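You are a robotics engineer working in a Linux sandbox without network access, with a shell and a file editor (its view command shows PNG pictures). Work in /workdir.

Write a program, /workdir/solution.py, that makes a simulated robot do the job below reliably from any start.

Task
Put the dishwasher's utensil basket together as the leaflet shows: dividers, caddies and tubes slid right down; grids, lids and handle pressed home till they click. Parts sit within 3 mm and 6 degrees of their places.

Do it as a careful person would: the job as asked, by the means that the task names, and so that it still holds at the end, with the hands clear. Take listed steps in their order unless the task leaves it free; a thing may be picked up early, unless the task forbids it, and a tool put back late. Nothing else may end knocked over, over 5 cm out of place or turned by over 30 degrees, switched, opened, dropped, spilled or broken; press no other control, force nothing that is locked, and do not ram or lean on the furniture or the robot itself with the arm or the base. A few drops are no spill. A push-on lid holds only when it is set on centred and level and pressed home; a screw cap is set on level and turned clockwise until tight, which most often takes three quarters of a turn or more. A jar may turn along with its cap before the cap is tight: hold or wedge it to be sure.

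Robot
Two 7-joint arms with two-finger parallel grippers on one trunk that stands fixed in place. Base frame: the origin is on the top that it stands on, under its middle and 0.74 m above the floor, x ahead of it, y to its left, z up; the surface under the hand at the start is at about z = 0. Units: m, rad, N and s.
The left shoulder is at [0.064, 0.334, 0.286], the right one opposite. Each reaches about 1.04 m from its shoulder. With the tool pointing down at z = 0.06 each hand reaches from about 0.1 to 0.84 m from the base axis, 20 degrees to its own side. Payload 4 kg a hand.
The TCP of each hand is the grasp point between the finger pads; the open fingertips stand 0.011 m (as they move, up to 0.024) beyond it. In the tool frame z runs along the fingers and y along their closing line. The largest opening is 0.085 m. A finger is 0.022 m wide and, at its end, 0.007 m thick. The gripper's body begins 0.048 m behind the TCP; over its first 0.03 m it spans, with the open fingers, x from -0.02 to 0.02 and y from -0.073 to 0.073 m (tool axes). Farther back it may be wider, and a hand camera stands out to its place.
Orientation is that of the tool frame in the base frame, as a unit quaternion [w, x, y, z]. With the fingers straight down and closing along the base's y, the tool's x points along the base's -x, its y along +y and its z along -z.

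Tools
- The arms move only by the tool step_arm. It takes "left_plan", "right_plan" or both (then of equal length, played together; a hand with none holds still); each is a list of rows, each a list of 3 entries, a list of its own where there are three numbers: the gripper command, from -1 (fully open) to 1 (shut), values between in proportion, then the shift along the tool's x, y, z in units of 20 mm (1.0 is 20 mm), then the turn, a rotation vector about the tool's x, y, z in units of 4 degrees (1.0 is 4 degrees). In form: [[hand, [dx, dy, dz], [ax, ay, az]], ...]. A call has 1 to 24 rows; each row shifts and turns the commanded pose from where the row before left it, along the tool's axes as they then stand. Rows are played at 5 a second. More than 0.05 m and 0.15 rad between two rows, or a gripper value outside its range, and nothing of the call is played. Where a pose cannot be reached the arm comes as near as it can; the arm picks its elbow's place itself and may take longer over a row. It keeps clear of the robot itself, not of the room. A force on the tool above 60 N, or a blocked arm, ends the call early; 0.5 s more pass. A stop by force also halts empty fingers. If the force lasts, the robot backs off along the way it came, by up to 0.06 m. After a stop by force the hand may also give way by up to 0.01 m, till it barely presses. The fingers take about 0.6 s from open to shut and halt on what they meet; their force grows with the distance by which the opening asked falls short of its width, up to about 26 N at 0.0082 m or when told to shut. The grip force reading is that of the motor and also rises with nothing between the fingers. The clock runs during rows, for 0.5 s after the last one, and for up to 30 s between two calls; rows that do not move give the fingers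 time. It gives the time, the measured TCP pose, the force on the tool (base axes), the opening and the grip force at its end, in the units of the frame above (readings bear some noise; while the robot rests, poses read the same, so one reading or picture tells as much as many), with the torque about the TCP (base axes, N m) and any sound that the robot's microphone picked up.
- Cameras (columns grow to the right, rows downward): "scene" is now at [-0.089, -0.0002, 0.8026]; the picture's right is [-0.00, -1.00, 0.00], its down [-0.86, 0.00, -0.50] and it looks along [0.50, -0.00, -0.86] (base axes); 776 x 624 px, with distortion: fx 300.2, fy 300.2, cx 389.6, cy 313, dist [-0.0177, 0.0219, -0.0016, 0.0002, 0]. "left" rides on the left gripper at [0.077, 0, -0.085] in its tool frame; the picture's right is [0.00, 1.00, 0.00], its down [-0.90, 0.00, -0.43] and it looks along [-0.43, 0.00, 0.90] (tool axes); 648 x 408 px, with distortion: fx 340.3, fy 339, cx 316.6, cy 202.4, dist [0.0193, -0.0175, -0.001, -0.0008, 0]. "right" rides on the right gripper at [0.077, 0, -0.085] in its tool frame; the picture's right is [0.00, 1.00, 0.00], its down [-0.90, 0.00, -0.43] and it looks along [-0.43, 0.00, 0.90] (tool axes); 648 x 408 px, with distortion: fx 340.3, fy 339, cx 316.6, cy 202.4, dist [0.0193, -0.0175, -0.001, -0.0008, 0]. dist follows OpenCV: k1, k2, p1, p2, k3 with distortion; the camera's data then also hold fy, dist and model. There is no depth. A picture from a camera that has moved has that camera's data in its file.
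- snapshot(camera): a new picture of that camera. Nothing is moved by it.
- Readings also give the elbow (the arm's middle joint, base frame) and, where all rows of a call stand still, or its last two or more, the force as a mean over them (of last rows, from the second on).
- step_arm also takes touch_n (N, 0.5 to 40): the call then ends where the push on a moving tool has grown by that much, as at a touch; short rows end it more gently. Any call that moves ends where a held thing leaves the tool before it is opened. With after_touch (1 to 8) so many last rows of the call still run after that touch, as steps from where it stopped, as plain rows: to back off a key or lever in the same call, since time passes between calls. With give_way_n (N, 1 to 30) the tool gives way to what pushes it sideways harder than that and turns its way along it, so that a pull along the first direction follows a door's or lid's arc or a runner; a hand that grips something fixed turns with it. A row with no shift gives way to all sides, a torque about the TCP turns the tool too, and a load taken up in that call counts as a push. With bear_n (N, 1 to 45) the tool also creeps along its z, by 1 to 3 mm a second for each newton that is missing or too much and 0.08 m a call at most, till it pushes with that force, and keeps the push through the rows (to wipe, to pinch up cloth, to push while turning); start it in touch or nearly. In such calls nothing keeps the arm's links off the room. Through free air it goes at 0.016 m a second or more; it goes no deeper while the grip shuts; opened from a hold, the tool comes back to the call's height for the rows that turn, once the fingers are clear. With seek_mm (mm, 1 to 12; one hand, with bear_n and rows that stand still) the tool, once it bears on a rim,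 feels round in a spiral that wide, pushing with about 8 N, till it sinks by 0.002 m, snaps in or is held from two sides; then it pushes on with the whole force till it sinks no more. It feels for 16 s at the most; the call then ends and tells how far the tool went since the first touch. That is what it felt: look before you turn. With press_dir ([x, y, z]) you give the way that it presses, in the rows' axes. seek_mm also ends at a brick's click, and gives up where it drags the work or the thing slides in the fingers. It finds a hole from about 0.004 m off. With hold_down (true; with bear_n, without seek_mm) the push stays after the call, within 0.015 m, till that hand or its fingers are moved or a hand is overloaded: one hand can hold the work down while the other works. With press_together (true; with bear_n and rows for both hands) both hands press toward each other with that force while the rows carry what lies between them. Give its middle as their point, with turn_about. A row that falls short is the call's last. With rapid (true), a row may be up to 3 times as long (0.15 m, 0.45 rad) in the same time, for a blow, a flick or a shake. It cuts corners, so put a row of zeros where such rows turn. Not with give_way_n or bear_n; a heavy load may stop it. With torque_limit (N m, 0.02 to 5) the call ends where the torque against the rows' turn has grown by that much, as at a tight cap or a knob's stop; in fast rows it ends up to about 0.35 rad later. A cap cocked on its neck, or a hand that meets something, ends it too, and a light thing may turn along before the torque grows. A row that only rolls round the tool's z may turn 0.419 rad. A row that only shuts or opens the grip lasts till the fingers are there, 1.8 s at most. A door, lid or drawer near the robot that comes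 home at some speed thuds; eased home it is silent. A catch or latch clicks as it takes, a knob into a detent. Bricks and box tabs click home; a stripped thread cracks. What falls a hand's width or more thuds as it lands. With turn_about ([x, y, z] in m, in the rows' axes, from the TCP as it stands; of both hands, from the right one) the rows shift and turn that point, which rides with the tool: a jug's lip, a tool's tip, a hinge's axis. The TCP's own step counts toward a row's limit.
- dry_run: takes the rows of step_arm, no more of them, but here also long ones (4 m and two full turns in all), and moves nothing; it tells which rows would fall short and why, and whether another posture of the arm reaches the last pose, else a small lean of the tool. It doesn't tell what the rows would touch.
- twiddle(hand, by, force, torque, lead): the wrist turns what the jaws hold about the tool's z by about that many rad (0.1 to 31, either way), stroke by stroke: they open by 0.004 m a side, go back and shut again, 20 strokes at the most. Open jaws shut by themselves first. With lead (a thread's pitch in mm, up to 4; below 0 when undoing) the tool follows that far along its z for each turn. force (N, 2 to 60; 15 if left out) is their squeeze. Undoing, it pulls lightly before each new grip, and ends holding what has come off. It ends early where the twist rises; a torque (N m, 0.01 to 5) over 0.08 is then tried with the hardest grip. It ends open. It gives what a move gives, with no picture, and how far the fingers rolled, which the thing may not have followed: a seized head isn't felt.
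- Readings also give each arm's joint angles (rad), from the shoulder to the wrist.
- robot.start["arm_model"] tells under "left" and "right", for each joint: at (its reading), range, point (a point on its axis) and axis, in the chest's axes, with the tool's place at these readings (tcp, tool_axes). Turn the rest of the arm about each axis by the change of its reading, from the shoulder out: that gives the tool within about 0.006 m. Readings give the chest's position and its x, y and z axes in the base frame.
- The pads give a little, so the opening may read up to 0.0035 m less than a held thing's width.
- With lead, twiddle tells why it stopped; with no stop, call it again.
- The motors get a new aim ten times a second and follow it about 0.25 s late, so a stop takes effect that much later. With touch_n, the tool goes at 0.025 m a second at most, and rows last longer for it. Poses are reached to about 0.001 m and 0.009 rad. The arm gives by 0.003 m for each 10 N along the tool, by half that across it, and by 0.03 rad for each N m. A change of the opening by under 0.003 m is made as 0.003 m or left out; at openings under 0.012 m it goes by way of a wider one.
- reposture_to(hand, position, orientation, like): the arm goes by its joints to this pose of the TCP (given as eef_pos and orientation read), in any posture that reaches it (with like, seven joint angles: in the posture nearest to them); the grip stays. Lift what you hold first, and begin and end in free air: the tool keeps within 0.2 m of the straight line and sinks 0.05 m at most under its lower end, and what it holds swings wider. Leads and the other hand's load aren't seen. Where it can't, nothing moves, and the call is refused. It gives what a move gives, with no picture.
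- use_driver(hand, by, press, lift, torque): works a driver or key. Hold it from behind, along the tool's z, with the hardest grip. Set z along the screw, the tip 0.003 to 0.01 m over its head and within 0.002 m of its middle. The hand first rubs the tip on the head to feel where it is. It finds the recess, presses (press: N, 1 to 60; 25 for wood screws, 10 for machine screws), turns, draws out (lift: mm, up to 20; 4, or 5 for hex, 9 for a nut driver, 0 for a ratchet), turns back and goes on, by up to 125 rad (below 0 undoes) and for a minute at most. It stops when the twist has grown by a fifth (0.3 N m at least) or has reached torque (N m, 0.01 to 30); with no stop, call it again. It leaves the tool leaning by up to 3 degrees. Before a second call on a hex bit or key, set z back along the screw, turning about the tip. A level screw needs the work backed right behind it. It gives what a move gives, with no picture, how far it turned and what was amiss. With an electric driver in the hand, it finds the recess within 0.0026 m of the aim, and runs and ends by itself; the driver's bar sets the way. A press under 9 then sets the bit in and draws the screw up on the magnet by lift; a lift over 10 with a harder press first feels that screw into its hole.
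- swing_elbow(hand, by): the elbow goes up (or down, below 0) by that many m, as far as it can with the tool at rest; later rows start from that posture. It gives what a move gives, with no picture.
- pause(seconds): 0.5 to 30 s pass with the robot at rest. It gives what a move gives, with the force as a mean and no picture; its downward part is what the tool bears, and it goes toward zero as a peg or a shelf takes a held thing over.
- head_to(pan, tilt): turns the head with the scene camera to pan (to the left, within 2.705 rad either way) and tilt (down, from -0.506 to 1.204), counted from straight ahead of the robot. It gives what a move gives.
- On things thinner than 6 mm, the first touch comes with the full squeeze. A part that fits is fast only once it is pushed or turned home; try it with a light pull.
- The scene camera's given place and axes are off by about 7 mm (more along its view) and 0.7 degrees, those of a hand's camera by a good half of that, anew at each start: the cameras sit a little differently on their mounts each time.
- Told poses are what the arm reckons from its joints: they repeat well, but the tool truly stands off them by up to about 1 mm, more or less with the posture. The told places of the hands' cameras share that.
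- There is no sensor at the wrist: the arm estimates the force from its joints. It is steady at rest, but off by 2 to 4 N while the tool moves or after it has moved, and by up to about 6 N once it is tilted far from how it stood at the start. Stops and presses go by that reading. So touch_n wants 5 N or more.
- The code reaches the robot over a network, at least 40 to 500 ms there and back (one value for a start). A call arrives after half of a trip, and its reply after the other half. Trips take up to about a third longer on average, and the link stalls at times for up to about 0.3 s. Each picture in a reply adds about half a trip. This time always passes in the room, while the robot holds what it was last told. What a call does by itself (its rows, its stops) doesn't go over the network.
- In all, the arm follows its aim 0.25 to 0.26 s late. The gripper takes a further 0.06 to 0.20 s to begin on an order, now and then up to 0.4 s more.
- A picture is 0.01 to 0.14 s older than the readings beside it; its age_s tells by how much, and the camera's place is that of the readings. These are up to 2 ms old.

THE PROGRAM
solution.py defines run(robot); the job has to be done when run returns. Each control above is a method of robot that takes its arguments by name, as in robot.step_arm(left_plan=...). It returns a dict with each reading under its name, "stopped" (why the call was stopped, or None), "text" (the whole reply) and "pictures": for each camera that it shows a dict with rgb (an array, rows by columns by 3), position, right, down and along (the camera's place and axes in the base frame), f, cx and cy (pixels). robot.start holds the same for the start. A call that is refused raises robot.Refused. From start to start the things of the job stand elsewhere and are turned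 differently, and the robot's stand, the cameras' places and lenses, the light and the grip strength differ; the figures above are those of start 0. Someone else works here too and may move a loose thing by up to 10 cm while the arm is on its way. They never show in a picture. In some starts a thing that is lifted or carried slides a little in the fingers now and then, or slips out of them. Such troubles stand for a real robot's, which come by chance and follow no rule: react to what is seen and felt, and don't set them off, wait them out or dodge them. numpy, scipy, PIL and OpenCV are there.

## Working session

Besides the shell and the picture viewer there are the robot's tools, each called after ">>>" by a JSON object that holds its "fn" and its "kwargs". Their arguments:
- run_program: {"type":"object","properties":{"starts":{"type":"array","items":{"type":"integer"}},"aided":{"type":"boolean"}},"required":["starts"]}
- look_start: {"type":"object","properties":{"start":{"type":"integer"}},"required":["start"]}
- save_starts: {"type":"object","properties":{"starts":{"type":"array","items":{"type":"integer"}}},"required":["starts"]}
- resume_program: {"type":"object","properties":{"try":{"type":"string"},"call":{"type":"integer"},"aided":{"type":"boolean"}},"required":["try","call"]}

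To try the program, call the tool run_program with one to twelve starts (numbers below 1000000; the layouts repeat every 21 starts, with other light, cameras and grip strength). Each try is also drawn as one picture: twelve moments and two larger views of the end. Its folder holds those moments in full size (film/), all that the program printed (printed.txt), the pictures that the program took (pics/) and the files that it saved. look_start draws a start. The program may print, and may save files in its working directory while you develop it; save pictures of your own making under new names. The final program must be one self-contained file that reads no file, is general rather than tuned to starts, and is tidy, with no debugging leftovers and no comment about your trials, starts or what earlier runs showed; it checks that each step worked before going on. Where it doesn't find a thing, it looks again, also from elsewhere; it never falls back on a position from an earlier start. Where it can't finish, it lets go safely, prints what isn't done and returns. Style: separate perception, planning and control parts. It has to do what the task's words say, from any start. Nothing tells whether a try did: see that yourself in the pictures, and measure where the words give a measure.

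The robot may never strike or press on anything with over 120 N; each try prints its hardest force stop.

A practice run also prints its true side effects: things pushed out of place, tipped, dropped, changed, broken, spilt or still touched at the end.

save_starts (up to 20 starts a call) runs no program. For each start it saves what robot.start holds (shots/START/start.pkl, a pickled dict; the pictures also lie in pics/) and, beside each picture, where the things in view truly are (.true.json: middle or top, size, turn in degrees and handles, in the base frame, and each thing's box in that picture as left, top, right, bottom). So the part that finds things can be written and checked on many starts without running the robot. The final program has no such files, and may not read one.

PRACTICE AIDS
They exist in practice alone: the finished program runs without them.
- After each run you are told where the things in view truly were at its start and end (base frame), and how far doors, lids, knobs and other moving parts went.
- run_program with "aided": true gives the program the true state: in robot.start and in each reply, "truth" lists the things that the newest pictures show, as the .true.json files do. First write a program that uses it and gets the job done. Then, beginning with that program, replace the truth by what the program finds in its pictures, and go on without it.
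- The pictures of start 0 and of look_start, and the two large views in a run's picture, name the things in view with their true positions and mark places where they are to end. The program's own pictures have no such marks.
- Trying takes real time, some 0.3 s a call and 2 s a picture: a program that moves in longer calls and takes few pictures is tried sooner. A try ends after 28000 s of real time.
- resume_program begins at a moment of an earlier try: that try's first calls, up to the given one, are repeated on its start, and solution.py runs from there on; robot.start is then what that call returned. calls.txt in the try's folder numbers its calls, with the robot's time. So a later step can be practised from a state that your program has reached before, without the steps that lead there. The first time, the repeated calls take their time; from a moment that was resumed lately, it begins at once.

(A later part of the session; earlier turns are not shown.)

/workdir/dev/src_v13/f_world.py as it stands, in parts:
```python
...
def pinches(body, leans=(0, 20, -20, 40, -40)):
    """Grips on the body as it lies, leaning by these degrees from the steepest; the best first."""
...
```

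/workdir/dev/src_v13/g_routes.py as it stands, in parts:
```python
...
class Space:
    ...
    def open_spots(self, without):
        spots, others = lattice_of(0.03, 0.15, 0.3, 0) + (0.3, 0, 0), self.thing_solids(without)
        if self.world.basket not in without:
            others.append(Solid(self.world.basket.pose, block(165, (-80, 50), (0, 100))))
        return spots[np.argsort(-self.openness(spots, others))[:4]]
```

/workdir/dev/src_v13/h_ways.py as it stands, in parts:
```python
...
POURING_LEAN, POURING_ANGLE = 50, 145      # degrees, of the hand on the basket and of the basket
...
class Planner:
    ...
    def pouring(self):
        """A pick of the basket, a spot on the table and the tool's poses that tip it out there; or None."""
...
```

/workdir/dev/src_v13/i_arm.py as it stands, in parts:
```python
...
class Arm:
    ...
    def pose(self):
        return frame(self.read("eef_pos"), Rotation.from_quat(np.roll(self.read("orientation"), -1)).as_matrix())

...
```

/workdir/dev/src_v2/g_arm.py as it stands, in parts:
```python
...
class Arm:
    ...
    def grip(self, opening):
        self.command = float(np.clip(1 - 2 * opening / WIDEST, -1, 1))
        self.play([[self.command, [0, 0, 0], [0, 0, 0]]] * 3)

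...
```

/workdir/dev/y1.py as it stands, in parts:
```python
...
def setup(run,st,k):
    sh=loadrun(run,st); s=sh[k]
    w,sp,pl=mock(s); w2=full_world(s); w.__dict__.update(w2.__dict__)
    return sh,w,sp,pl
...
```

```bash
cd /workdir/dev; cat src/h_ways.py; cat y1.py; cat exp/inject.py
```

```text
from g_routes import *  #DEV


# ======================================================================
# Planning: how a part gets to its seat
# ======================================================================

MEETING_PLACE = np.array([0.36, 0.0, 0.27])
POURING_LEAN, POURING_ANGLE = 50, 145      # degrees, of the hand on the basket and of the basket


@dataclass
class Pick:
    arm: object
    part: Body
    grip: Grip
    cost: float


@dataclass
class Placing:
    """Where a held part goes next: into a seat, into the other hand or, with neither, onto the table."""
    goal: np.ndarray        # in the frame of the seat's host, or else in the base frame
    cost: float
    seat: Seat = None
    taking: Grip = None


def cheapest(options):
    return min((option for option in options if option and option.cost < np.inf),
               key=lambda option: option.cost, default=None)


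def approach(pose, grip):
    """Poses of the tool on its way off a thing at this pose, with the grip opened."""
    away = unit(pose[:3, :3] @ grip.retreat)
    poses = [frame(away * distance) @ pose @ grip.pose for distance in (0 if grip.seating else 3.5 * MM, 0.03, 0.07)]
    return [*poses, shift(z=0.06) @ poses[-1]]


class Planner:
    def __init__(self, world, space):
        self.world, self.space = world, space
        self.failed = []        # poses of the tool at which something went wrong

    def failures_at(self, tool, reach=8 * MM, turned=8 * DEG):
        gaps = [gap_between(tool, pose) for pose in self.failed]
        return sum(distance < reach and angle < turned for distance, angle in gaps)

    def forget_failures_near(self, point):
        self.failed = [pose for pose in self.failed if np.linalg.norm(pose[:3, 3] - point) > 60 * MM]

    def picks(self, part, grips):
        """The ways to take hold of the part with these grips."""
        itself = [Solid(part.pose, part.shape.hull, 0.3 * MM)]
        around = [TABLE, *self.space.thing_solids([part])]
        obstacles = {arm: self.space.obstacles(arm, [part], parked=True) for arm in self.space.arms}
        for grip in grips:
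            poses = approach(part.pose, grip)
            if not (clear([Solid(poses[0], finger_boxes(grip.width))], around)
                    and clear((Solid(pose, hand_boxes(grip.opening)) for pose in poses), itself)):
                continue
            ways = []
            for arm in self.space.arms:
                across = 1.5 * (part.middle[1] * arm.kinematics.shoulder[1] < -0.03)
                effort = self.space.effort(arm, poses, obstacles[arm], grip.opening)
                ways += [Pick(arm, part, grip, grip.cost + across + effort)] if effort < np.inf else []
            yield from sorted(ways, key=lambda way: way.cost)

    def direct_pick(self, part, seats):
        """The best way to take the part straight to one of the seats, or None."""
        ways = []
        for pick in self.picks(part, seating_grips(part.shape)):
            if not ways or pick.cost < cheapest(ways).cost:
                seating = self.seating(pick.arm, part, pick.grip, seats)
                setbacks = 3 * self.failures_at(part.pose @ pick.grip.pose)
                ways += [replace(pick, cost=pick.cost + seating.cost + setbacks)] if seating else []
        return cheapest(ways)

    def best_pick(self, parts, seats):
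        """A pick that leads to a seat, at once or by a second grip; failing that, one that moves a part."""
        direct, fallback = cheapest(self.direct_pick(part, seats) for part in parts), None
        if direct:
            return direct
        for part in sorted(parts, key=is_upright):
            if self.failures_at(frame(part.middle), 50 * MM, np.pi) > 1:
                continue
            grips = [grip for grip in pinches(part) if not self.failures_at(part.pose @ grip.pose, 20 * MM)]
            fallback = fallback or next(self.picks(part, grips), None)
            useful = (grip for grip in grips if self.stands_up(part, grip) or any(self.takings(part, grip)))
            for pick in islice(self.picks(part, useful), 30):
                if self.onward(pick.arm, part, pick.grip, seats):
                    return pick
        return fallback

    def onward(self, arm, part, grip, seats):
        """What brings a part that is held like this nearer to a seat, or None."""
        seating = self.seating(arm, part, grip, seats)
        if seating or grip.changes > 2:
            return seating
        return self.stopover(arm, part, grip, seats) or self.handover(arm, part, grip, seats)

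    def seating(self, arm, part, grip, seats):
        if not grip.seating:
            return None
        obstacles, ways = self.space.obstacles(arm, [part], parked=True), []
        loose = self.space.thing_solids([part, *self.world.assembly])
        for seat, way in product(seats, HANDLING[part.shape].turns):
            goal = seat.pose @ way
            pose = self.world.host(seat).pose @ goal
            if not clear([Solid(pose, part.shape.bounds + [0 * UP, UP])], loose, -4 * MM):
                continue
            effort = self.space.effort(arm, approach(pose, grip), obstacles, grip.width + 10 * MM)
            camera_outward = part.shape is LID and (goal @ grip.pose)[0, 0] > 0
            failures = self.failures_at(pose @ grip.pose)
            ways += [Placing(goal, effort + 2 * camera_outward + 3 * failures, seat)] if failures < 2 else []
        return cheapest(ways)

    @staticmethod
    def stands_up(part, grip):
        """Whether the part can be stood on the table from this grip."""
        return not HANDLING[part.shape].plate and Solid(grip.pose, hand_boxes(grip.opening)).low[2] > 1 * MM

    def effort_to_leave(self, arm, grip, goal, obstacles):
        """How awkward it is to leave a held thing at this pose."""
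        if self.failures_at(goal @ grip.pose, 20 * MM):
            return np.inf
        return self.space.effort(arm, approach(goal, grip), obstacles, grip.opening)

    def stopover(self, arm, part, grip, seats):
        """Where to stand the part so that it can be taken straight to a seat from there, or None."""
        if not self.stands_up(part, grip):
            return None
        obstacles, start = self.space.obstacles(arm, [part], parked=True), part.pose
        for spot in self.space.open_spots([part]):
            ways = []
            for yaw in range(0, 360, 45):
                part.pose = goal = frame(spot) @ turn(z=yaw * DEG)
                effort = self.effort_to_leave(arm, grip, goal, obstacles)
                if effort < np.inf and clear([Solid(goal, part.shape.bounds)], self.space.thing_solids([part]), 8 * MM):
                    pick = self.direct_pick(part, seats)
                    ways += [Placing(goal, effort + pick.cost)] if pick else []
            part.pose = start
            if ways:
                return cheapest(ways)
        return None

    @staticmethod
    def takings(part, grip):
        """The seating grips that a second hand can take while the first one has this grip."""
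        first = [Solid(grip.backed(share), hand_boxes(opening))
                 for share, opening in ((0, grip.width), (0, grip.opening), (0.5, grip.opening))]
        for taking in seating_grips(part.shape)[:10]:
            *near, far = (Solid(taking.backed(share), hand_boxes(taking.opening)) for share in (0, 0.5, 1, 2))
            if clear(near, first, 8 * MM) and clear([far], first[:1], 26 * MM):
                yield taking

    def handover(self, arm, part, grip, seats):
        """Where in the air the other hand can take the part over and go on to a seat, or None."""
        taker = self.space.other(arm)
        takings = (taking for taking in self.takings(part, grip) if self.seating(taker, part, taking, seats))
        obstacles = {each: self.space.obstacles(each, [part], parked=True) for each in (arm, taker)}
        across = unit(taker.kinematics.shoulder - arm.kinematics.shoulder)
        ways = []
        for taking, axes in product(islice(takings, 2), Rotation.random(1500, 0).as_matrix()):
            giving_way, taking_way = axes @ grip.pose[:3, 2], axes @ taking.pose[:3, 2]
            if max(giving_way[2], taking_way[2]) > 0.15 or unit(giving_way - taking_way) @ across < 0.75:
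                continue
            goal = frame(MEETING_PLACE, axes) @ frame(-part.shape.middle)
            paths = {arm: [goal @ grip.backed(share) for share in (0, 2)],
                     taker: [goal @ taking.backed(share) for share in (0, 1, 2)]}
            effort = sum(self.space.effort(each, paths[each], obstacles[each], WIDEST) for each in paths)
            if effort < np.inf and not self.failures_at(paths[arm][0], 60 * MM, 25 * DEG):
                giving, coming = (arm_solids(each, each.kinematics.solve(paths[each][0]), WIDEST) for each in paths)
                if clear(giving[:2], coming, 40 * MM) and clear(coming[:2], giving, 40 * MM):
                    ways.append(Placing(goal, taking.cost + effort + giving_way[2] + taking_way[2], taking=taking))
        return cheapest(ways)

    def laying(self, arm, part, grip):
        """Where to lay the held part down in the open, as flat as the hand allows; or None."""
        obstacles, rests = self.space.obstacles(arm, [part], parked=True), []
        for roll in np.radians((0, 25, -25, 50, -50)):
            rest = resting(part.shape, frame(axes=(turn(x=roll) @ DOWN @ inverse(grip.pose))[:3, :3]))
            rests.append(shift(z=max(0.0, -Solid(rest @ grip.pose, hand_boxes(grip.width)).low[2])) @ rest)
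        rests.sort(key=lambda rest: apply(rest, part.shape.middle)[2])
        upright = [resting(part.shape)] if grip.seating and self.stands_up(part, grip) else []
        for rest, spot in product([*upright, *rests], self.space.open_spots([part])):
            goals = [frame(spot) @ turn(z=yaw * DEG) @ rest for yaw in range(0, 360, 30)]
            way = cheapest(Placing(goal, self.effort_to_leave(arm, grip, goal, obstacles)) for goal in goals
                           if clear([Solid(goal, part.shape.bounds)], self.space.thing_solids([part])))
            if way:
                return way.goal
        return None

    def dragging(self, part):
        """A pick with shut fingers that drags a part into the open, and the shift to make; or None."""
        others = [Solid(solid.pose, solid.boxes) for solid in (*self.space.thing_solids([part]), MAST)]
        moves = []

        def is_free(move):
            return clear([Solid(frame(move + 3 * MM * UP) @ part.pose, part.shape.hull)], others)

        for direction in (rotation((0, 0, angle))[:, 0] for angle in np.radians(range(0, 360, 15))):
            moves += takewhile(is_free, (direction * length for length in np.arange(10, 160, 10) * MM))
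        if not moves:
            return None
        lengths = np.linalg.norm(moves, axis=1).clip(0, 0.1)
        move = moves[np.argmax(self.space.openness(part.middle * (1, 1, 0) + moves, others) + 0.4 * lengths)]
        grips = []
        for lean, yaw in product((0, 20, -20, 40, -40), range(0, 360, 45)):
            tool = frame(part.middle) @ turn(z=yaw * DEG) @ turn(y=lean * DEG) @ DOWN @ shift(z=-fingertip(0))
            while separation(tool, finger_boxes(20 * MM), part.pose, part.shape.bounds[None]) < 1 * MM:
                tool = shift(z=2 * MM) @ tool
            grips.append(Grip(inverse(part.pose) @ tool, 0.0, part.pose[2, :3] * 50 * MM, abs(lean) / 20))
        for pick in self.picks(part, [grip for grip in grips if not self.failures_at(part.pose @ grip.pose)]):
            if self.can_shift(pick, frame(move) @ part.pose, [part]):
                return pick, move
        return None

    def can_shift(self, pick, goal, without):
        obstacles = self.space.obstacles(pick.arm, without, parked=True)
        return self.effort_to_leave(pick.arm, pick.grip, goal, obstacles) < 2

    def basket_spots(self, near, in_the_way):
        """Poses of the basket, the nearest first, clear of these solids and with room for what will hang on it."""
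        world = self.world
        early = {*INNER_PARTS, *(seat.shape for seat in world.next_seats())}
        others = self.space.thing_solids([*world.assembly, *(part for shape in early for part in world.loose(shape))])
        taken = [(inverse(world.basket.pose) @ body.pose, body.shape.bounds) for body in world.assembly]
        needed = []
        for seat in world.seats:
            if HANDLING[seat.shape].railed and not seat.part:
                grip = seating_grips(seat.shape)[0]
                needed += [(seat.pose, seat.shape.bounds), (seat.pose @ grip.pose, hand_boxes(grip.opening))]
        moves = [(x, y, yaw * DEG) for x, y in lattice_of(5 * MM, 0.12, 0.09) for yaw in (0, 8, -8, 16, -16)]
        moves.sort(key=lambda move: np.hypot(*move[:2]) + 0.12 * abs(move[2]))
        for extra, (x, y, yaw) in [(1.5 * MM, moves[0]), *product((7 * MM, 2 * MM), moves)]:
            pose = shift(x, y) @ near @ turn(z=yaw) if x or y or yaw else near
            if all(clear((Solid(pose @ place, boxes) for place, boxes in room), obstacles, extra)
                   for room, obstacles in ((taken, in_the_way), (needed, others))):
                yield pose

    def basket_slide(self, in_the_way):
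        """A pick with which to slide the basket to where it has room, and that pose; None if it may stay."""
        basket, assembly = self.world.basket, self.world.assembly
        if next(self.basket_spots(basket.pose, in_the_way), basket.pose) is basket.pose:
            return None
        goal = next(self.basket_spots(basket.pose, in_the_way + self.space.thing_solids(assembly)), None)
        grips = [grip for grip in pinches(basket, leans=[0])
                 if abs(grip.pose[1, 1]) > 0.9 and not self.failures_at(basket.pose @ grip.pose, 25 * MM, np.pi)]
        return next(((pick, goal) for pick in self.picks(basket, grips)
                     if goal is not None and self.can_shift(pick, goal, assembly)), None)

    def basket_return(self, arm, place):
        """Where to stand the held basket: at that place, unless something lies there now."""
        pick, spots = Pick(arm, arm.load, arm.grip, 0.0), self.basket_spots(place, self.space.thing_solids())
        return next((pose for pose in islice(spots, 200) if self.can_shift(pick, pose, [])), place)

    def pouring(self):
        """A pick of the basket, a spot on the table and the tool's poses that tip it out there; or None."""
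        basket = self.world.basket
        grips = [grip for grip in pinches(basket, leans=(POURING_LEAN, -POURING_LEAN))
                 if abs(grip.pose[1, 1]) > 0.9 and not self.failures_at(basket.pose @ grip.pose, 35 * MM, np.pi)]
        picks, spots = list(islice(self.picks(basket, grips), 24)), self.space.open_spots([basket])
        for height, pick in product((25 * MM, 60 * MM, 100 * MM), picks):
            obstacles, ways = self.space.obstacles(pick.arm, [basket], parked=True), []
            around = [*obstacles, base_solid(pick.arm)]
            for spot, yaw in product(spots, range(0, 360, 20)):
                poses = pouring_poses(frame(spot + UP * height) @ turn(z=yaw * DEG), np.sign(pick.grip.pose[0, 2]))
                tools = [pose @ pick.grip.pose for pose in poses]
                if (clear((Solid(pose, basket.shape.bounds) for pose in poses[::-1]), around, 10 * MM)
                        and not self.failures_at(tools[0], 60 * MM, 30 * DEG)):
                    ways.append((self.space.effort(pick.arm, tools, obstacles, pick.grip.width), spot, tools))
            effort, spot, tools = min(ways, key=lambda way: way[0], default=(np.inf, None, None))
            if effort < np.inf:
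                return pick, spot, tools
        return None


def pouring_poses(spot, end):
    """Poses that tip the basket over its end (1 or -1) towards the spot's x, and then draw it off."""
    lip, poses = np.array([end * BASKET.bounds[1, 0], 0, BASKET.bounds[1, 2]]), []
    for angle in np.radians(np.linspace(POURING_LEAN, POURING_ANGLE, 8)):
        tipped = turn(y=angle) @ turn(z=np.pi * (end < 0)) @ frame(-lip)
        height = np.interp(angle, (POURING_LEAN * DEG, np.pi / 2), (80 * MM, 0))
        poses.append(spot @ shift(z=height - Solid(tipped, BASKET.bounds).low[2]) @ tipped)
    return [*poses, poses[-1] @ shift(z=-90 * MM)]
from mock import *
from v2 import full_world
np.set_printoptions(precision=2,suppress=True)
def setup(run,st,k):
    sh=loadrun(run,st); s=sh[k]
    w,sp,pl=mock(s); w2=full_world(s); w.__dict__.update(w2.__dict__)
    return sh,w,sp,pl
def blockers(sp,arm,j,extra=0):
    obs=sp.obstacles(arm); out=[]
    for i,s in enumerate(arm_solids(arm,j)):
        for k,o in enumerate(obs+[base_solid(arm),arm_solids(arm,j)[0]]*(i>1)):
            if s.meets(o,extra): out.append(f'solid {i} obstacle {k}/{len(obs)} at {np.round((o.low+o.high)/2,2)} sep {s.gap(o)*1e3:.1f}')
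    return out
if __name__=='__main__':
  for st,k in ((17,275),(18,95),(19,125)):
    sh,w,sp,pl=setup(21,st,k)
    t=time.time(); pick,spot,poses=pl.pouring(); arm=pick.arm; print(st,'basket',w.basket.middle,heading(w.basket.pose)/DEG,arm.name,spot,time.time()-t)
    o=sp.other(arm); o.joints=o.kinematics.solve(park_pose(o))
    goal=sp.raised(arm,w.basket.pose@pick.grip.backed()); j=arm.kinematics.solve(goal)
    print(' goal',goal[:3,3],goal[:3,2],j,j is not None and blockers(sp,arm,j), 'from',arm.joints)
    print(' route',sp.route(arm,goal))
    arm.load,arm.grip,arm.opening=w.basket,pick.grip,0.003
    arm.joints=arm.kinematics.solve(sp.raised(arm,w.basket.pose@pick.grip.pose)); print(' lifted',arm.joints)
    goal=sp.raised(arm,poses[0]@pick.grip.pose); j=arm.kinematics.solve(goal)
    print(' goal',goal[:3,3],goal[:3,2],j,j is not None and blockers(sp,arm,j)); print(' route',sp.route(arm,goal))
CFG = eval(open('/workdir/dev/cfg.txt').read())
_call = Arm.call
INJ = dict(load=None, left=-1, done=set())
def _inject(self, control, **arguments):
    if self.load is not None and self.load.shape.name != 'basket':
        if 'rng' not in INJ: INJ['rng'] = np.random.default_rng(int(STATE['job'].world.basket.middle[0] * 1e3) + CFG['seed'])
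        if INJ['load'] is not self.load:
            INJ['from'] = self.load.middle; INJ['load'] = self.load; w = STATE['job'].world; key = sum(s.part is not None for s in w.seats) + 13 - len(w.seats)
            INJ['left'] = INJ['rng'].integers(*CFG.get('when', (1, 11))) if key not in INJ['done'] and INJ['rng'].uniform() < CFG['prob'].get(self.load.shape.name, CFG['prob']['default']) else -1
            INJ['done'].add(key)
        INJ['left'] -= 1
        if INJ['left'] == 0:
            row = lambda c: {f'{self.name}_plan': [[c, [0, 0, 0], [0, 0, 0]]] * 3}
            if CFG.get('to'):
                job, r = STATE['job'], INJ['rng']; b = job.world.basket; kind = CFG['to'][r.integers(len(CFG['to']))]
                place = {'in': lambda: apply(b.pose, (r.uniform(-0.07, 0.07), r.uniform(-0.02, 0.02), 0)), 'rim': lambda: apply(b.pose, (r.uniform(-0.12, 0.12), r.uniform(-0.06, 0.06), 0)),
                         'way': lambda: b.middle + r.uniform(0.2, 1) * (INJ['from'] - b.middle) + r.normal(0, 0.02, 3), 'mast': lambda: np.array([r.uniform(0.1, 0.16), r.uniform(-0.15, 0.2), 0])}[kind]()
                to = frame((*place[:2], 0.14 + self.load.middle[2] - Solid(self.load.pose, self.load.shape.bounds).low[2])) @ turn(z=r.uniform(-0.6, 0.6)) @ frame(-self.load.middle) @ self.aim
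                with suppress(Trouble): job.pilot.make_way_for(self); job.pilot.travel(self, to)
                note('INJECT at', kind)
                if self.load is None: return _call(self, 'pause', seconds=0.5)
            elif self.load.shape.name in CFG.get('aim', ()):
                b, r = STATE['job'].world.basket, INJ['rng']; off = b.middle - self.load.middle
                if np.hypot(*off[:2]) < 0.2:
                    to = frame(self.load.middle + off * (1, 1, 0) * r.uniform(0.4, 1) + UP * 0.025) @ turn(z=r.uniform(-0.7, 0.7)) @ frame(-self.load.middle) @ self.aim
                    self.move(shift(z=0.025) @ self.aim, to)
            self.robot.step_arm(**row(float(np.clip(1 - 2 * (self.grip.width + 8 * MM) / WIDEST, -1, 1)))); self.robot.step_arm(**row(self.command))
            STATE['calls'] += 2
            note('INJECT', self.load.shape.name, np.round(self.load.middle, 3))
            control, arguments = 'pause', dict(seconds=0.5); self.aim = self.pose
    return _call(self, control, **arguments)
Arm.call = _inject
def experiment(job):
    w = job.world
    job.scout.first_look()
    with suppress(Trouble): job.make_room()
    for name in CFG.get('skip', ()):
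        w.seats = [s for s in w.seats if s.shape.name != name]
    while w.next_seats() and w.next_seats()[0].shape.name != CFG.get('until'):
        try:
            job.fill_one_seat()
        except (Trouble, GivenUp) as reason:
            note('GIVEN UP', reason)
            shape = w.next_seats()[0].shape
            w.seats = [s for s in w.seats if s.part or not (s.shape is shape or s.on and not s.on.part)]
            if any(a.load for a in job.arms): break
    job.finish()
```

```bash
cd /workdir/dev; cat mock.py v2.py | head -70; cat > w10.py <<'E'
from y1 import *
sh,w,sp,pl=setup(42,115,77)
print([(b.shape.name,np.round(b.middle,3)) for b in w.things], [s.part is not None for s in w.seats])
basket=w.basket
grips = [grip for grip in pinches(basket, leans=(POURING_LEAN, -POURING_LEAN)) if abs(grip.pose[1, 1]) > 0.9]
print(len(grips), len(basket.shape.pieces))
for g in grips[:12]: print(np.round(g.pose[:3,3]*1e3), np.round(g.pose[:3,2],2))
picks=list(pl.picks(basket,grips)); print(len(picks))
for p in picks[:6]: print(p.arm.name, np.round(p.grip.pose[:3,3]*1e3), np.round(p.grip.pose[:3,2],2))
print(sp.open_spots([basket]))
t=time.time(); print(pl.pouring() is not None, time.time()-t)
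E
python3 w10.py
```

```text
from sh import *
class MockArm:
    def __init__(s,name,shot):
        s.name=name; s.kinematics=KIN[name]; s.joints=np.array(shot['joints'][name]); s.opening=shot['openings'][name]; s.load=None; s.grip=None
        s.pose=s.aim=s.kinematics.forward(s.joints)[0]
        s.camera=frame((0.077,0,-0.085),squared_up(np.column_stack([[0,1,0],[-0.9,0,-0.43],[-0.43,0,0.9]])))
    @property
    def held(s): return inverse(s.grip.pose)
def mock(shot):
    w=World(); w.things=world_of(shot); w.basket=w.things[0]
    sp=Space(w,[MockArm(n,shot) for n in ('left','right')]); sp.unknown=[]
    return w,sp,Planner(w,sp)
def why(sp,arm,poses,opening,without):
    obs=sp.obstacles(arm,without,parked=True); j=None
    for n,pose in enumerate(poses):
        j=arm.kinematics.solve(pose,j)
        if j is None: return f'no ik at {n}'
        for i,s in enumerate(arm_solids(arm,j,opening)):
            for k,o in enumerate(obs+[base_solid(arm)]*(i>1)):
                if s.meets(o): return f'pose {n} solid {i} obstacle {k}/{len(obs)} at {np.round((o.low+o.high)/2,2)} sep {s.gap(o)*1e3:.1f}'
    return 'ok'
from sh import *
from f_world import *
np.set_printoptions(precision=1)
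def full_world(s):
    w=World(); w.things=world_of(s); w.basket=w.things[0]
    for seat,f in zip(w.seats,s['seats']):
        if f:
            if HANDLING[seat.shape].railed:
                seat.part=min([b for b in w.things if b.shape.name==seat.shape.name],key=lambda b:np.linalg.norm(b.pose[:3,3]-(w.basket.pose@seat.pose)[:3,3]))
            else:
                p=Body(seat.shape,w.host(seat).pose@seat.pose); w.things.append(p); w.fill(seat,p)
    return w
if __name__=='__main__':
  sh=loadrun(15,int(sys.argv[1])); last=-10
  for k in range(17,len(sh)-1):
    a,b=sh[k],sh[k+1]
    if a['load'] and b['cam']!=a['cam'] and k>last+6:
        last=k
        w=full_world(a); vs=[view_of(a),view_of(b)]; before=[v.pose for v in vs]; p0=w.basket.pose
        ag=[agreement([v],w.basket,w.things)[0] for v in vs]
        fit(vs,{w.basket:Play(p0,STANDING)},w.things[1:],[(0.1*MM,)*3+(0.0003,)*3,(2*MM,)*3+(0.006,)*3],reaches=(3,3,2,1.5))
        m=w.basket.middle
        e=apply(vs[1].pose@inverse(before[1]),m)-m
        print(k,a['load'],a['cam'],np.round(ag,2).tolist(),np.round([agreement([v],w.basket,w.things)[0] for v in vs],2).tolist(),'basket',tw(p0,w.basket.pose),'cam',tw(np.eye(4),inverse(before[1])@vs[1].pose),'at basket',e/MM)
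[('basket', array([0.44, 0.11, 0.06])), ('leaflet', array([0.61, 0.17, 0.13])), ('caddy', array([0.27, 0.38, 0.04])), ('caddy', array([0.26, 0.53, 0.04])), ('tube', array([ 0.46, -0.14,  0.04])), ('tube', array([ 0.46, -0.22,  0.04])), ('fork grid', array([ 0.08, -0.12,  0.01])), ('tray', array([0.33, 0.45, 0.  ])), ('tray', array([ 0.34, -0.18,  0.  ])), ('caddy lid', array([ 0.36, -0.18,  0.02])), ('caddy lid', array([ 0.36, -0.26,  0.02])), ('handle', array([0.38, 0.37, 0.08]))] [True, True, True, True, False, False, False, False, False, False, False, False, False]
0 4
0
[[0.27 0.06 0.  ]
 [0.3  0.06 0.  ]
 [0.24 0.06 0.  ]
 [0.27 0.09 0.  ]]
False 1.761518955230713
```

```bash
cd /workdir/dev; sed -n 290,360p src/d_finding.py; cat src/g_routes.py
```

```text
    def searched(pose, angles, step, span):
        trial = Body(part.shape, pose)
        poses = [spun(trial, tool[:3, 1] * angle * DEG) for angle in angles]
        shifts = lattice_of(step, span, 0, span) @ tool[:3, :3].T
        scores = sum(search(views, trial, poses, shifts, step, rest, main_only) for main_only in (True, False))
        best_pose, best_shift = np.unravel_index(scores.argmax(), scores.shape)
        return frame(shifts[best_shift]) @ poses[best_pose]

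    def fitted_near(pose):
        return fitted(searched(pose, range(-16, 17, 2), 1.5 * MM, 13.5 * MM))

    results = [fitted(tool @ held, doubt=0), fitted_near(tool @ held)]
    if max(merit for _, merit, _ in results) < LIKELY + 0.1:
        results += [fitted_near(searched(tool @ held, range(first, first + 45, 5), 4 * MM, 48 * MM))
                    for first in range(-90, 90, 45)]
    _, merit, part.pose = max(results, key=lambda result: result[0])
    return merit


def see_in_seat(views, part, home, others):
    """Finds how the part stands in its seat, where it may not be right down; tells the quality."""
    results, rest = [], [other for other in others if other is not part]
    for height in np.arange(0, 10, 3) * MM:
        trial = Body(part.shape, shift(z=height) @ home)
        merit = fit_alone(views, trial, rest, (1 * MM, 1 * MM, 1.5 * MM) + (0.02,) * 3, REGISTERED)
        results.append((merit + agreement(views, trial, rest, True)[0], merit, trial.pose))
    _, merit, part.pose = max(results, key=lambda result: result[0])
    return merit


def between_pads(body, held, before):
    """A pose in the tool frame with only what flat pads allow: a slide along them and a turn about their line."""
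    if body.shape is TUBE:
        return held
    motion = held @ inverse(before)
    return frame(motion[:3, 3] * (1, 0, 1)) @ turn(y=rotation_vector(motion)[1]) @ before


def in_hand_spread(part):
    return 3 * MM, 0.6 * MM, 3 * MM, 0.005, 0.05, 0.05 if part.shape is TUBE else 0.007


# ======================================================================
# Perception: parts that have fallen and lie anyhow
# ======================================================================

ADRIFT = (6 * MM,) * 3 + (0.15,) * 3


def skin_of(shape, count=120):
    """Points spread evenly over the shape's convex hull, from its middle, and their normals."""
    hull = ConvexHull(shape.outline - shape.middle)
    first, second, third = hull.points[hull.simplices].transpose(1, 0, 2)
    areas = np.cumsum(np.linalg.norm(np.cross(second - first, third - first), axis=1))
    ticks = np.arange(count) + 0.5
    facet = np.searchsorted(areas, ticks * areas[-1] / count)
    out, across = np.sqrt(ticks * 0.7549 % 1)[:, None], (ticks * 0.5698 % 1)[:, None]
    points = first[facet] + out * (second - first)[facet] + out * across * (third - second)[facet]
    return points.astype(np.float32), hull.equations[facet, :3].astype(np.float32)


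def seated_pieces(bodies):
    return [Body(piece, body.pose @ pose) for body in bodies for piece, pose in body.shape.pieces]


def evidence(view, shape, known):
    """For each pixel, from -1 to 1, how much it speaks for a part of that shape that isn't known yet."""
    def beyond(bodies):
        return cv2.erode(unexplained(view, bodies), np.ones((7, 7)))

from f_world import *  #DEV


# ======================================================================
# Planning: keeping clear
# ======================================================================

CARRY_HEIGHT = 0.135


class Solid:
    """Boxes at a pose, and the room to leave around them."""

    def __init__(self, pose, boxes, margin=0.0):
        self.pose, self.boxes, self.margin = pose, np.reshape(boxes, (-1, 2, 3)), margin
        middles = apply(pose, self.boxes.mean(1))
        halves = (self.boxes[:, 1] - self.boxes[:, 0]) / 2 @ np.abs(pose[:3, :3]).T
        self.low, self.high = (middles - halves).min(0), (middles + halves).max(0)

    def gap(self, other):
        return separation(self.pose, self.boxes, other.pose, other.boxes)

    def meets(self, other, extra=0.0):
        margin = self.margin + other.margin + extra
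        return max((self.low - other.high).max(), (other.low - self.high).max()) < margin and self.gap(other) < margin


def clear(solids, obstacles, extra=0.0):
    return not any(solid.meets(obstacle, extra) for solid in solids for obstacle in obstacles)


TABLE = Solid(np.eye(4), block(2000, 2000, (-50, 0)), 1 * MM)
MAST = Solid(np.eye(4), block((-130, 70), 45, (0, 850)), 8 * MM)
UNSURVEYED = [Solid(np.eye(4), block(2000, 2000, (0, 170))), Solid(np.eye(4), block((630, 2000), 2000, (0, 270)))]


def hand_solids(arm, tool, opening=None):
    """The hand and what it holds; with an opening given, the empty hand."""
    solids = [Solid(tool, hand_boxes(arm.opening if opening is None else opening))]
    if arm.load and opening is None:
        solids.append(Solid(tool @ arm.held, arm.load.shape.bounds))
    return solids


def arm_solids(arm, joints, opening=None, margin=0.0):
    solids = [Solid(*link) for link in arm.kinematics.links(joints)]
    solids += hand_solids(arm, arm.kinematics.forward(joints)[0], opening)
    for solid in solids:
        solid.margin = margin
    return solids


def base_solid(arm):
    return Solid(frame(arm.kinematics.shoulder * (1, 1, 0)), block(46, 46, (0, 335)), 10 * MM)


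def park_pose(arm):
    side = np.sign(arm.kinematics.shoulder[1])
    return shift(0.27, 0.6 * side, 0.41 if arm.load else 0.31) @ turn(z=-side * 130 * DEG) @ DOWN


def look_pose(arm, target, azimuth, elevation, distance):
    """The tool's pose that has its camera look at the target from this direction, past the fingers."""
    eye = target + distance * rotation((0, 0, azimuth)) @ rotation((0, -elevation, 0))[:, 0]
    return frame(eye) @ turn(z=azimuth + np.pi) @ turn(y=elevation - 70 * DEG) @ DOWN @ frame(-arm.camera[:3, 3])


def swing_legs(kinematics, start, end):
    """A swing cut into legs in which the tool keeps near the straight line."""
    places = np.array([kinematics.forward(joints)[0][:3, 3] for joints in np.linspace(start, end, 9)])
    straying = np.linalg.norm(places - np.linspace(places[0], places[-1], 9), axis=1).max()
    if straying < 0.18 and places[:, 2].min() > places[[0, -1], 2].min() - 0.04:
        return [end]
    return swing_legs(kinematics, start, (start + end) / 2) + swing_legs(kinematics, (start + end) / 2, end)


class Space:
    """Where the arms can be and go."""

    def __init__(self, world, arms):
        self.world, self.arms = world, arms
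        self.unknown = UNSURVEYED
        self.random = np.random.default_rng(0)

    def other(self, arm):
        return next(other for other in self.arms if other is not arm)

    def thing_solids(self, without=()):
        held = [arm.load for arm in self.arms]
        solids = [Solid(body.pose, body.shape.hull, 2.5 * MM) for body in self.world.things
                  if body not in without and body not in held]
        for leaflet in self.world.loose(LEAFLET):
            behind = frame(leaflet.pose[:3, 3]) @ turn(z=heading(leaflet.pose))
            solids += [Solid(leaflet.pose, block((0, 60), 210, (0, 297)), 6 * MM),
                       Solid(behind, block((190, 900), 2000, (0, 2000)))]
        return solids

    def obstacles(self, arm, without=(), parked=False, berth=25 * MM):
        """All that the arm has to keep clear of; the other arm where it is, or parked."""
        other = self.other(arm)
        joints = other.kinematics.solve(park_pose(other)) if parked else other.joints
        return [TABLE, MAST, base_solid(other), *arm_solids(other, joints, margin=berth),
                *self.unknown, *self.thing_solids(without)]

    @staticmethod
    def stands_clear(arm, joints, obstacles, opening=None, extra=0.0, own_base=None):
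        solids = arm_solids(arm, joints, opening)
        return clear(solids, obstacles, extra) and clear(solids[2:], [own_base or base_solid(arm), solids[0]], extra)

    def reachable(self, arm, pose, obstacles):
        joints = arm.kinematics.solve(pose)
        return joints is not None and self.stands_clear(arm, joints, obstacles, extra=8 * MM)

    def effort(self, arm, poses, obstacles, opening=None):
        """How awkward it is for the arm to go through these poses; infinite if it can't."""
        joints, worst = None, 0.0
        for pose in poses:
            joints = arm.kinematics.solve(pose, joints)
            if joints is None or not self.stands_clear(arm, joints, obstacles, opening):
                return np.inf
            tightness = 10 * max(0.0, 0.15 - arm.kinematics.room(joints)) + 4 * max(0.0, 0.9 - abs(joints[3]))
            worst = max(worst, tightness + 3 * abs(joints[2]))
        return worst

    @staticmethod
    def raised(arm, pose, near=None):
        """The pose moved up till the hand and its load are at carrying height, or as far as it reaches."""
        for rise in np.arange(CARRY_HEIGHT - min(solid.low[2] for solid in hand_solids(arm, pose)), 1 * MM, -10 * MM):
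            if arm.kinematics.solve(shift(z=rise) @ pose, near) is not None:
                return shift(z=rise) @ pose
        return pose

    def goes_straight(self, arm, goal):
        obstacles = self.obstacles(arm, berth=2 * MM)
        postures = [arm.kinematics.solve(blend(arm.aim, goal, share), arm.joints) for share in (0.25, 0.5, 0.75, 1)]
        return all(joints is not None and self.stands_clear(arm, joints, obstacles) for joints in postures)

    def route(self, arm, goal):
        """Postures to swing through, the last of them at the goal; None if no way is found."""
        start, end = arm.joints, arm.kinematics.solve(goal)
        obstacles, base, solids = list(map(copy, self.obstacles(arm))), base_solid(arm), arm_solids(arm, start)
        for solid, obstacle in (*product(solids, obstacles), *product(solids[2:], [base])):
            if solid.meets(obstacle):
                obstacle.margin = solid.gap(obstacle)

        def is_free(joints):
            way_gone = min(np.abs(joints - start).max(), np.abs(joints - end).max())
            extra = min(40 * MM * way_gone - 2 * MM, 10 * MM)
            return self.stands_clear(arm, joints, obstacles, extra=extra, own_base=base)

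        def joins(first, second):
            count = 2 + int(np.abs(second - first).max() / 0.04)
            return all(map(is_free, self.random.permutation(np.linspace(first, second, count))))

        if end is None or not is_free(end):
            return None
        path = [start, end] if joins(start, end) else self.detour(arm, start, end, is_free, joins)
        return path and [leg for ends in zip(path, path[1:]) for leg in swing_legs(arm.kinematics, *ends)]

    def detour(self, arm, start, end, is_free, joins, count=300):
        """Grows paths from both ends through postures near the direct swing, till they meet."""
        noise = self.random.normal(0, (0.5, 0.3, 0.15, 0.4, 0.3, 0.4, 0.5), (count, 7))
        shares = self.random.uniform(0, 1, (count, 1))
        trees = [[start]], [[end]]
        for via in start + shares * (end - start) + noise * np.linspace(0.2, 1.6, count)[:, None]:
            if arm.kinematics.room(via) < 0.04 or not is_free(via):
                continue
            nearest = [[root, *sorted(rest, key=lambda path: np.abs(path[-1] - via).max())[:2]]
                       for root, *rest in trees]
            paths = [next(([*path, via] for path in tried if joins(path[-1], via)), None) for tried in nearest]
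            if all(paths):
                return paths[0] + paths[1][-2::-1]
            for tree, path in zip(trees, paths):
                tree += [path] if path else []
        return None

    def viewpoint(self, arm, target, azimuth, elevation, distance):
        """A pose from which the arm's camera sees the target from about this direction, or None."""
        obstacles = self.obstacles(arm)
        changes = sorted(product((0, 15, -15, 30, -30, 45, -45), (0, 10, -10, 20)), key=np.linalg.norm)
        poses = (look_pose(arm, target, azimuth + aside * DEG, elevation + higher * DEG, distance)
                 for aside, higher in changes)
        return next((pose for pose in poses if self.reachable(arm, pose, obstacles)), None)

    def watch_poses(self, arm, points, lowest):
        """Poses from which this arm's camera sees the points while the other hand works down to `lowest`."""
        worker = self.other(arm)
        blockers = [*self.thing_solids(), Solid(worker.pose, hand_boxes(worker.opening))]
        closing, options = np.arctan2(*worker.pose[1::-1, 1]), []
        for turned, elevation, distance in product(np.radians(range(0, 360, 15)), (32, 42), (0.3, 0.37)):
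            pose = look_pose(arm, points.mean(0), closing + turned, elevation * DEG, distance)
            eye = (pose @ arm.camera)[:3, 3]
            hidden = np.any([hidden_by(solid.boxes, apply(inverse(solid.pose), eye),
                                       apply(inverse(solid.pose), points), 1 * MM) for solid in blockers], axis=0)
            own_side = unit(eye - points.mean(0)) @ unit(arm.kinematics.shoulder - worker.kinematics.shoulder)
            cost = hidden.mean() + 0.4 * np.sin(turned) ** 2 - 0.15 * own_side + elevation / 200 + distance
            if hidden.mean() < 0.7:
                options.append((cost, pose))
        obstacles = self.obstacles(arm)
        for share in (0.5, 1):
            joints = worker.kinematics.solve(blend(worker.pose, lowest, share), worker.joints)
            obstacles += [] if joints is None else arm_solids(worker, joints, margin=25 * MM)
        options.sort(key=lambda option: option[0])
        return (pose for _, pose in options if self.reachable(arm, pose, obstacles))

    def openness(self, spots, others):
        """How good these places on the table are to work at: with room around them, and before the robot."""
        solids = [*others, MAST, *map(base_solid, self.arms)]
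        room = np.min([box_distance(apply(inverse(solid.pose), spots + UP * height), solid.boxes)
                       for solid in solids for height in (8 * MM, 40 * MM)], axis=0)
        return np.minimum(room, 0.1) - 0.25 * np.linalg.norm(spots - (0.28, 0.04, 0), axis=1)

    def open_spots(self, without):
        spots, others = lattice_of(0.03, 0.15, 0.3, 0) + (0.3, 0, 0), self.thing_solids(without)
        if self.world.basket not in without:
            others.append(Solid(self.world.basket.pose, block(165, (-80, 50), (0, 100))))
        return spots[np.argsort(-self.openness(spots, others))[:4]]
```

```bash
cd /workdir/runs; for f in 0{2,3,4}*/log.txt; do awk -v f=$f '/== /{last=$5" "$6} /tip out/{print f, last, $0}' $f; done | uniq | cut -c1-150 | tail -60; cd ../dev; sed -n 1,243p src/b_shapes.py | grep -n -A60 "^def block" | head -150
```

```text
021_start16/log.txt divider right  655.2 c240 p61 tip out ('left', array([0.15, 0.12, 0.  ]))
021_start16/log.txt divider right  715.2 c261 p66 tip out ('left', array([0.15, 0.12, 0.  ]))
021_start16/log.txt divider right  764.8 c281 p71 tip out ('left', array([0.15, 0.12, 0.  ]))
021_start16/log.txt divider right  817.3 c301 p76 tip out ('left', array([0.15, 0.12, 0.  ]))
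021_start16/log.txt divider right  869.4 c321 p81 tip out ('left', array([0.15, 0.18, 0.  ]))
021_start17/log.txt divider left 1543.0 c937 p275 tip out ('left', array([0.18, 0.09, 0.  ]))
021_start17/log.txt divider left 1565.8 c939 p275 tip out ('left', array([0.18, 0.09, 0.  ]))
021_start17/log.txt divider left 1565.8 c939 p275 tip out None
021_start18/log.txt divider right  731.9 c361 p95 tip out ('left', array([0.39, 0.03, 0.  ]))
021_start18/log.txt divider right  741.4 c362 p95 tip out ('left', array([0.39, 0.03, 0.  ]))
021_start18/log.txt divider right  741.4 c362 p95 tip out None
021_start19/log.txt divider left  778.8 c439 p125 tip out ('left', array([0.21, 0.12, 0.  ]))
022_start16/log.txt divider left  506.8 c195 p48 tip out ('left', array([0.15, 0.12, 0.  ]), array([-73., -42., 105.]))
022_start18/log.txt divider left  268.2 c97 p26 tip out ('left', array([0.27, 0.06, 0.  ]), array([-58., -42.,  98.]))
022_start19/log.txt divider left  516.3 c221 p55 tip out ('right', array([0.27, 0.06, 0.  ]), array([  6., -42.,  98.]))
024_start25/log.txt divider left  319.4 c111 p30 tip out ('right', array([0.27, 0.06, 0.  ]), array([  6., -42.,  98.]))
024_start28/log.txt divider left  338.7 c111 p30 tip out ('right', array([0.27, 0.06, 0.  ]), array([  6., -42.,  98.]))
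026_start31/log.txt divider left  469.3 c146 p38 tip out ('right', array([0.3 , 0.06, 0.  ]), array([-65., -42.,  98.]))
026_start31/log.txt divider right  743.0 c216 p57 tip out ('left', array([0.27, 0.06, 0.  ]), array([-13., -42.,  98.]))
030_start9/log.txt divider left  416.9 c191 p51 tip out ('right', array([0.3 , 0.06, 0.  ]), array([-65., -42.,  98.]))
030_start9/log.txt divider left  913.4 c369 p92 tip out ('right', array([0.27, 0.15, 0.  ]), array([-13., -42.,  98.]))
031_start9/log.txt divider left  324.3 c136 p33 tip out ('right', array([0.3 , 0.06, 0.  ]), array([-65., -42.,  98.]))
031_start9/log.txt divider left  587.0 c240 p59 tip out ('right', array([0.27, 0.15, 0.  ]), array([-13., -42.,  98.]))
034_start9/log.txt divider left  441.3 c52 p11 tip out ('right', array([0.27, 0.21, 0.  ]), array([-13., -42.,  98.]))
037_start2/log.txt divider left  279.3 c94 p24 tip out ('right', array([0.24, 0.03, 0.  ]), array([-13., -42.,  98.]))
037_start8/log.txt divider left  269.0 c100 p26 tip out ('right', array([0.27, 0.09, 0.  ]), array([  6., -42.,  98.]))
038_start13/log.txt divider left  297.2 c119 p30 tip out ('right', array([0.27, 0.06, 0.  ]), array([  6., -42.,  98.]))
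038_start4/log.txt divider right  290.1 c113 p30 tip out ('right', array([0.27, 0.06, 0.  ]), array([  6., -42.,  98.]))
038_start5/log.txt divider left  673.5 c240 p53 tip out ('right', array([0.21, 0.18, 0.  ]), array([  6., -42.,  98.]))
038_start5/log.txt divider left  822.4 c287 p63 tip out ('right', array([0.21, 0.18, 0.  ]), array([  6., -42.,  98.]))
038_start5/log.txt divider left  992.7 c335 p73 tip out ('right', array([0.21, 0.18, 0.  ]), array([  6., -42.,  98.]))
038_start5/log.txt divider left 1161.8 c383 p83 tip out ('right', array([0.21, 0.18, 0.  ]), array([  6., -42.,  98.]))
038_start5/log.txt divider left 1326.1 c432 p93 tip out ('right', array([0.21, 0.18, 0.  ]), array([  6., -42.,  98.]))
038_start5/log.txt divider left 1578.1 c507 p111 tip out ('right', array([0.24, 0.18, 0.  ]), array([  6., -42.,  98.]))
038_start6/log.txt divider left  408.0 c182 p46 tip out ('left', array([0.15, 0.12, 0.  ]), array([-58., -42.,  98.]))
041_start116/log.txt fork grid  617.2 c302 p69 tip out None
042_start115/log.txt fork grid  942.1 c338 p78 tip out None
042_start115/log.txt fork grid 1024.5 c364 p86 tip out None
8:def block(x, y, z):
9-    """A box from three (low, high) spans; a single number spans both ways."""
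10-    spans = [sorted(span) if np.ndim(span) else (-span, span) for span in (x, y, z)]
11-    return np.array(spans, float).T * MM
12-
13-
14-def holes(count, pitch, width, middle=0.0):
15-    centres = middle + (np.arange(count) - (count - 1) / 2) * pitch
16-    return [((centre - width / 2) * MM, (centre + width / 2) * MM) for centre in centres]
17-
18-
19-def perforated(plate, **holes_by_axis):
20-    """The bars that are left of a plate with rows and columns of holes."""
21-    bars = []
22-    for name, openings in holes_by_axis.items():
23-        axis = "xyz".index(name)
24-        stops = [plate[0, axis], *np.ravel(openings), plate[1, axis]]
25-        for low, high in zip(stops[::2], stops[1::2]):
26-            bars.append(plate.copy())
27-            bars[-1][:, axis] = low, high
28-    return bars
29-
30-
31-def box_edges(boxes, spacing):
32-    """Points on the convex edges of a union of boxes: places, directions, face normals."""
33-    boxes = np.round(boxes, 6)
34-    cuts = [np.unique(boxes[:, :, axis]) for axis in range(3)]
35-    filled = np.zeros([len(cut) + 1 for cut in cuts], bool)
36-    for box in boxes:
37-        filled[tuple(slice(*np.searchsorted(cuts[a], box[:, a]) + 1) for a in range(3))] = True
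38-    points, directions, normals = [], [], []
39-    axes = np.eye(3)
40-    for along, first, second in ((0, 1, 2), (1, 2, 0), (2, 0, 1)):
41-        cells = filled.transpose(first, second, along)
42-        around = {(1, 1): cells[:-1, :-1], (1, -1): cells[:-1, 1:],
43-                  (-1, 1): cells[1:, :-1], (-1, -1): cells[1:, 1:]}
44-        alone = sum(cell.astype(int) for cell in around.values()) == 1
45-        for (out_first, out_second), cell in around.items():
46-            change = np.diff((cell & alone).astype(int), axis=2)
47-            for (i, j, start), (_, _, end) in zip(np.argwhere(change > 0), np.argwhere(change < 0)):
48-                low, high = cuts[along][start], cuts[along][end]
49-                if high - low < 2.5 * MM:
50-                    continue
51-                count = max(1, int((high - low) / spacing))
52-                for place in low + (np.arange(count) + 0.5) * (high - low) / count:
53-                    points.append(axes[along] * place + axes[first] * cuts[first][i]
54-                                  + axes[second] * cuts[second][j])
55-                    directions.append(axes[along])
56-                    normals.append((axes[first] * out_first, axes[second] * out_second))
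57-    return np.array(points), np.array(directions), np.array(normals)
58-
59-
60-def box_faces(boxes, spacing):
61-    """Points on the outer faces of a union of boxes, with their normals."""
62-    points, normals = [], []
63-    for box in boxes:
64-        counts = np.maximum(1, np.round((box[1] - box[0]) / spacing)).astype(int)
65-        ticks = [box[0, a] + (np.arange(n) + 0.5) * (box[1, a] - box[0, a]) / n
66-                 for a, n in enumerate(counts)]
67-        for axis in range(3):
68-            for side in (0, 1):
```

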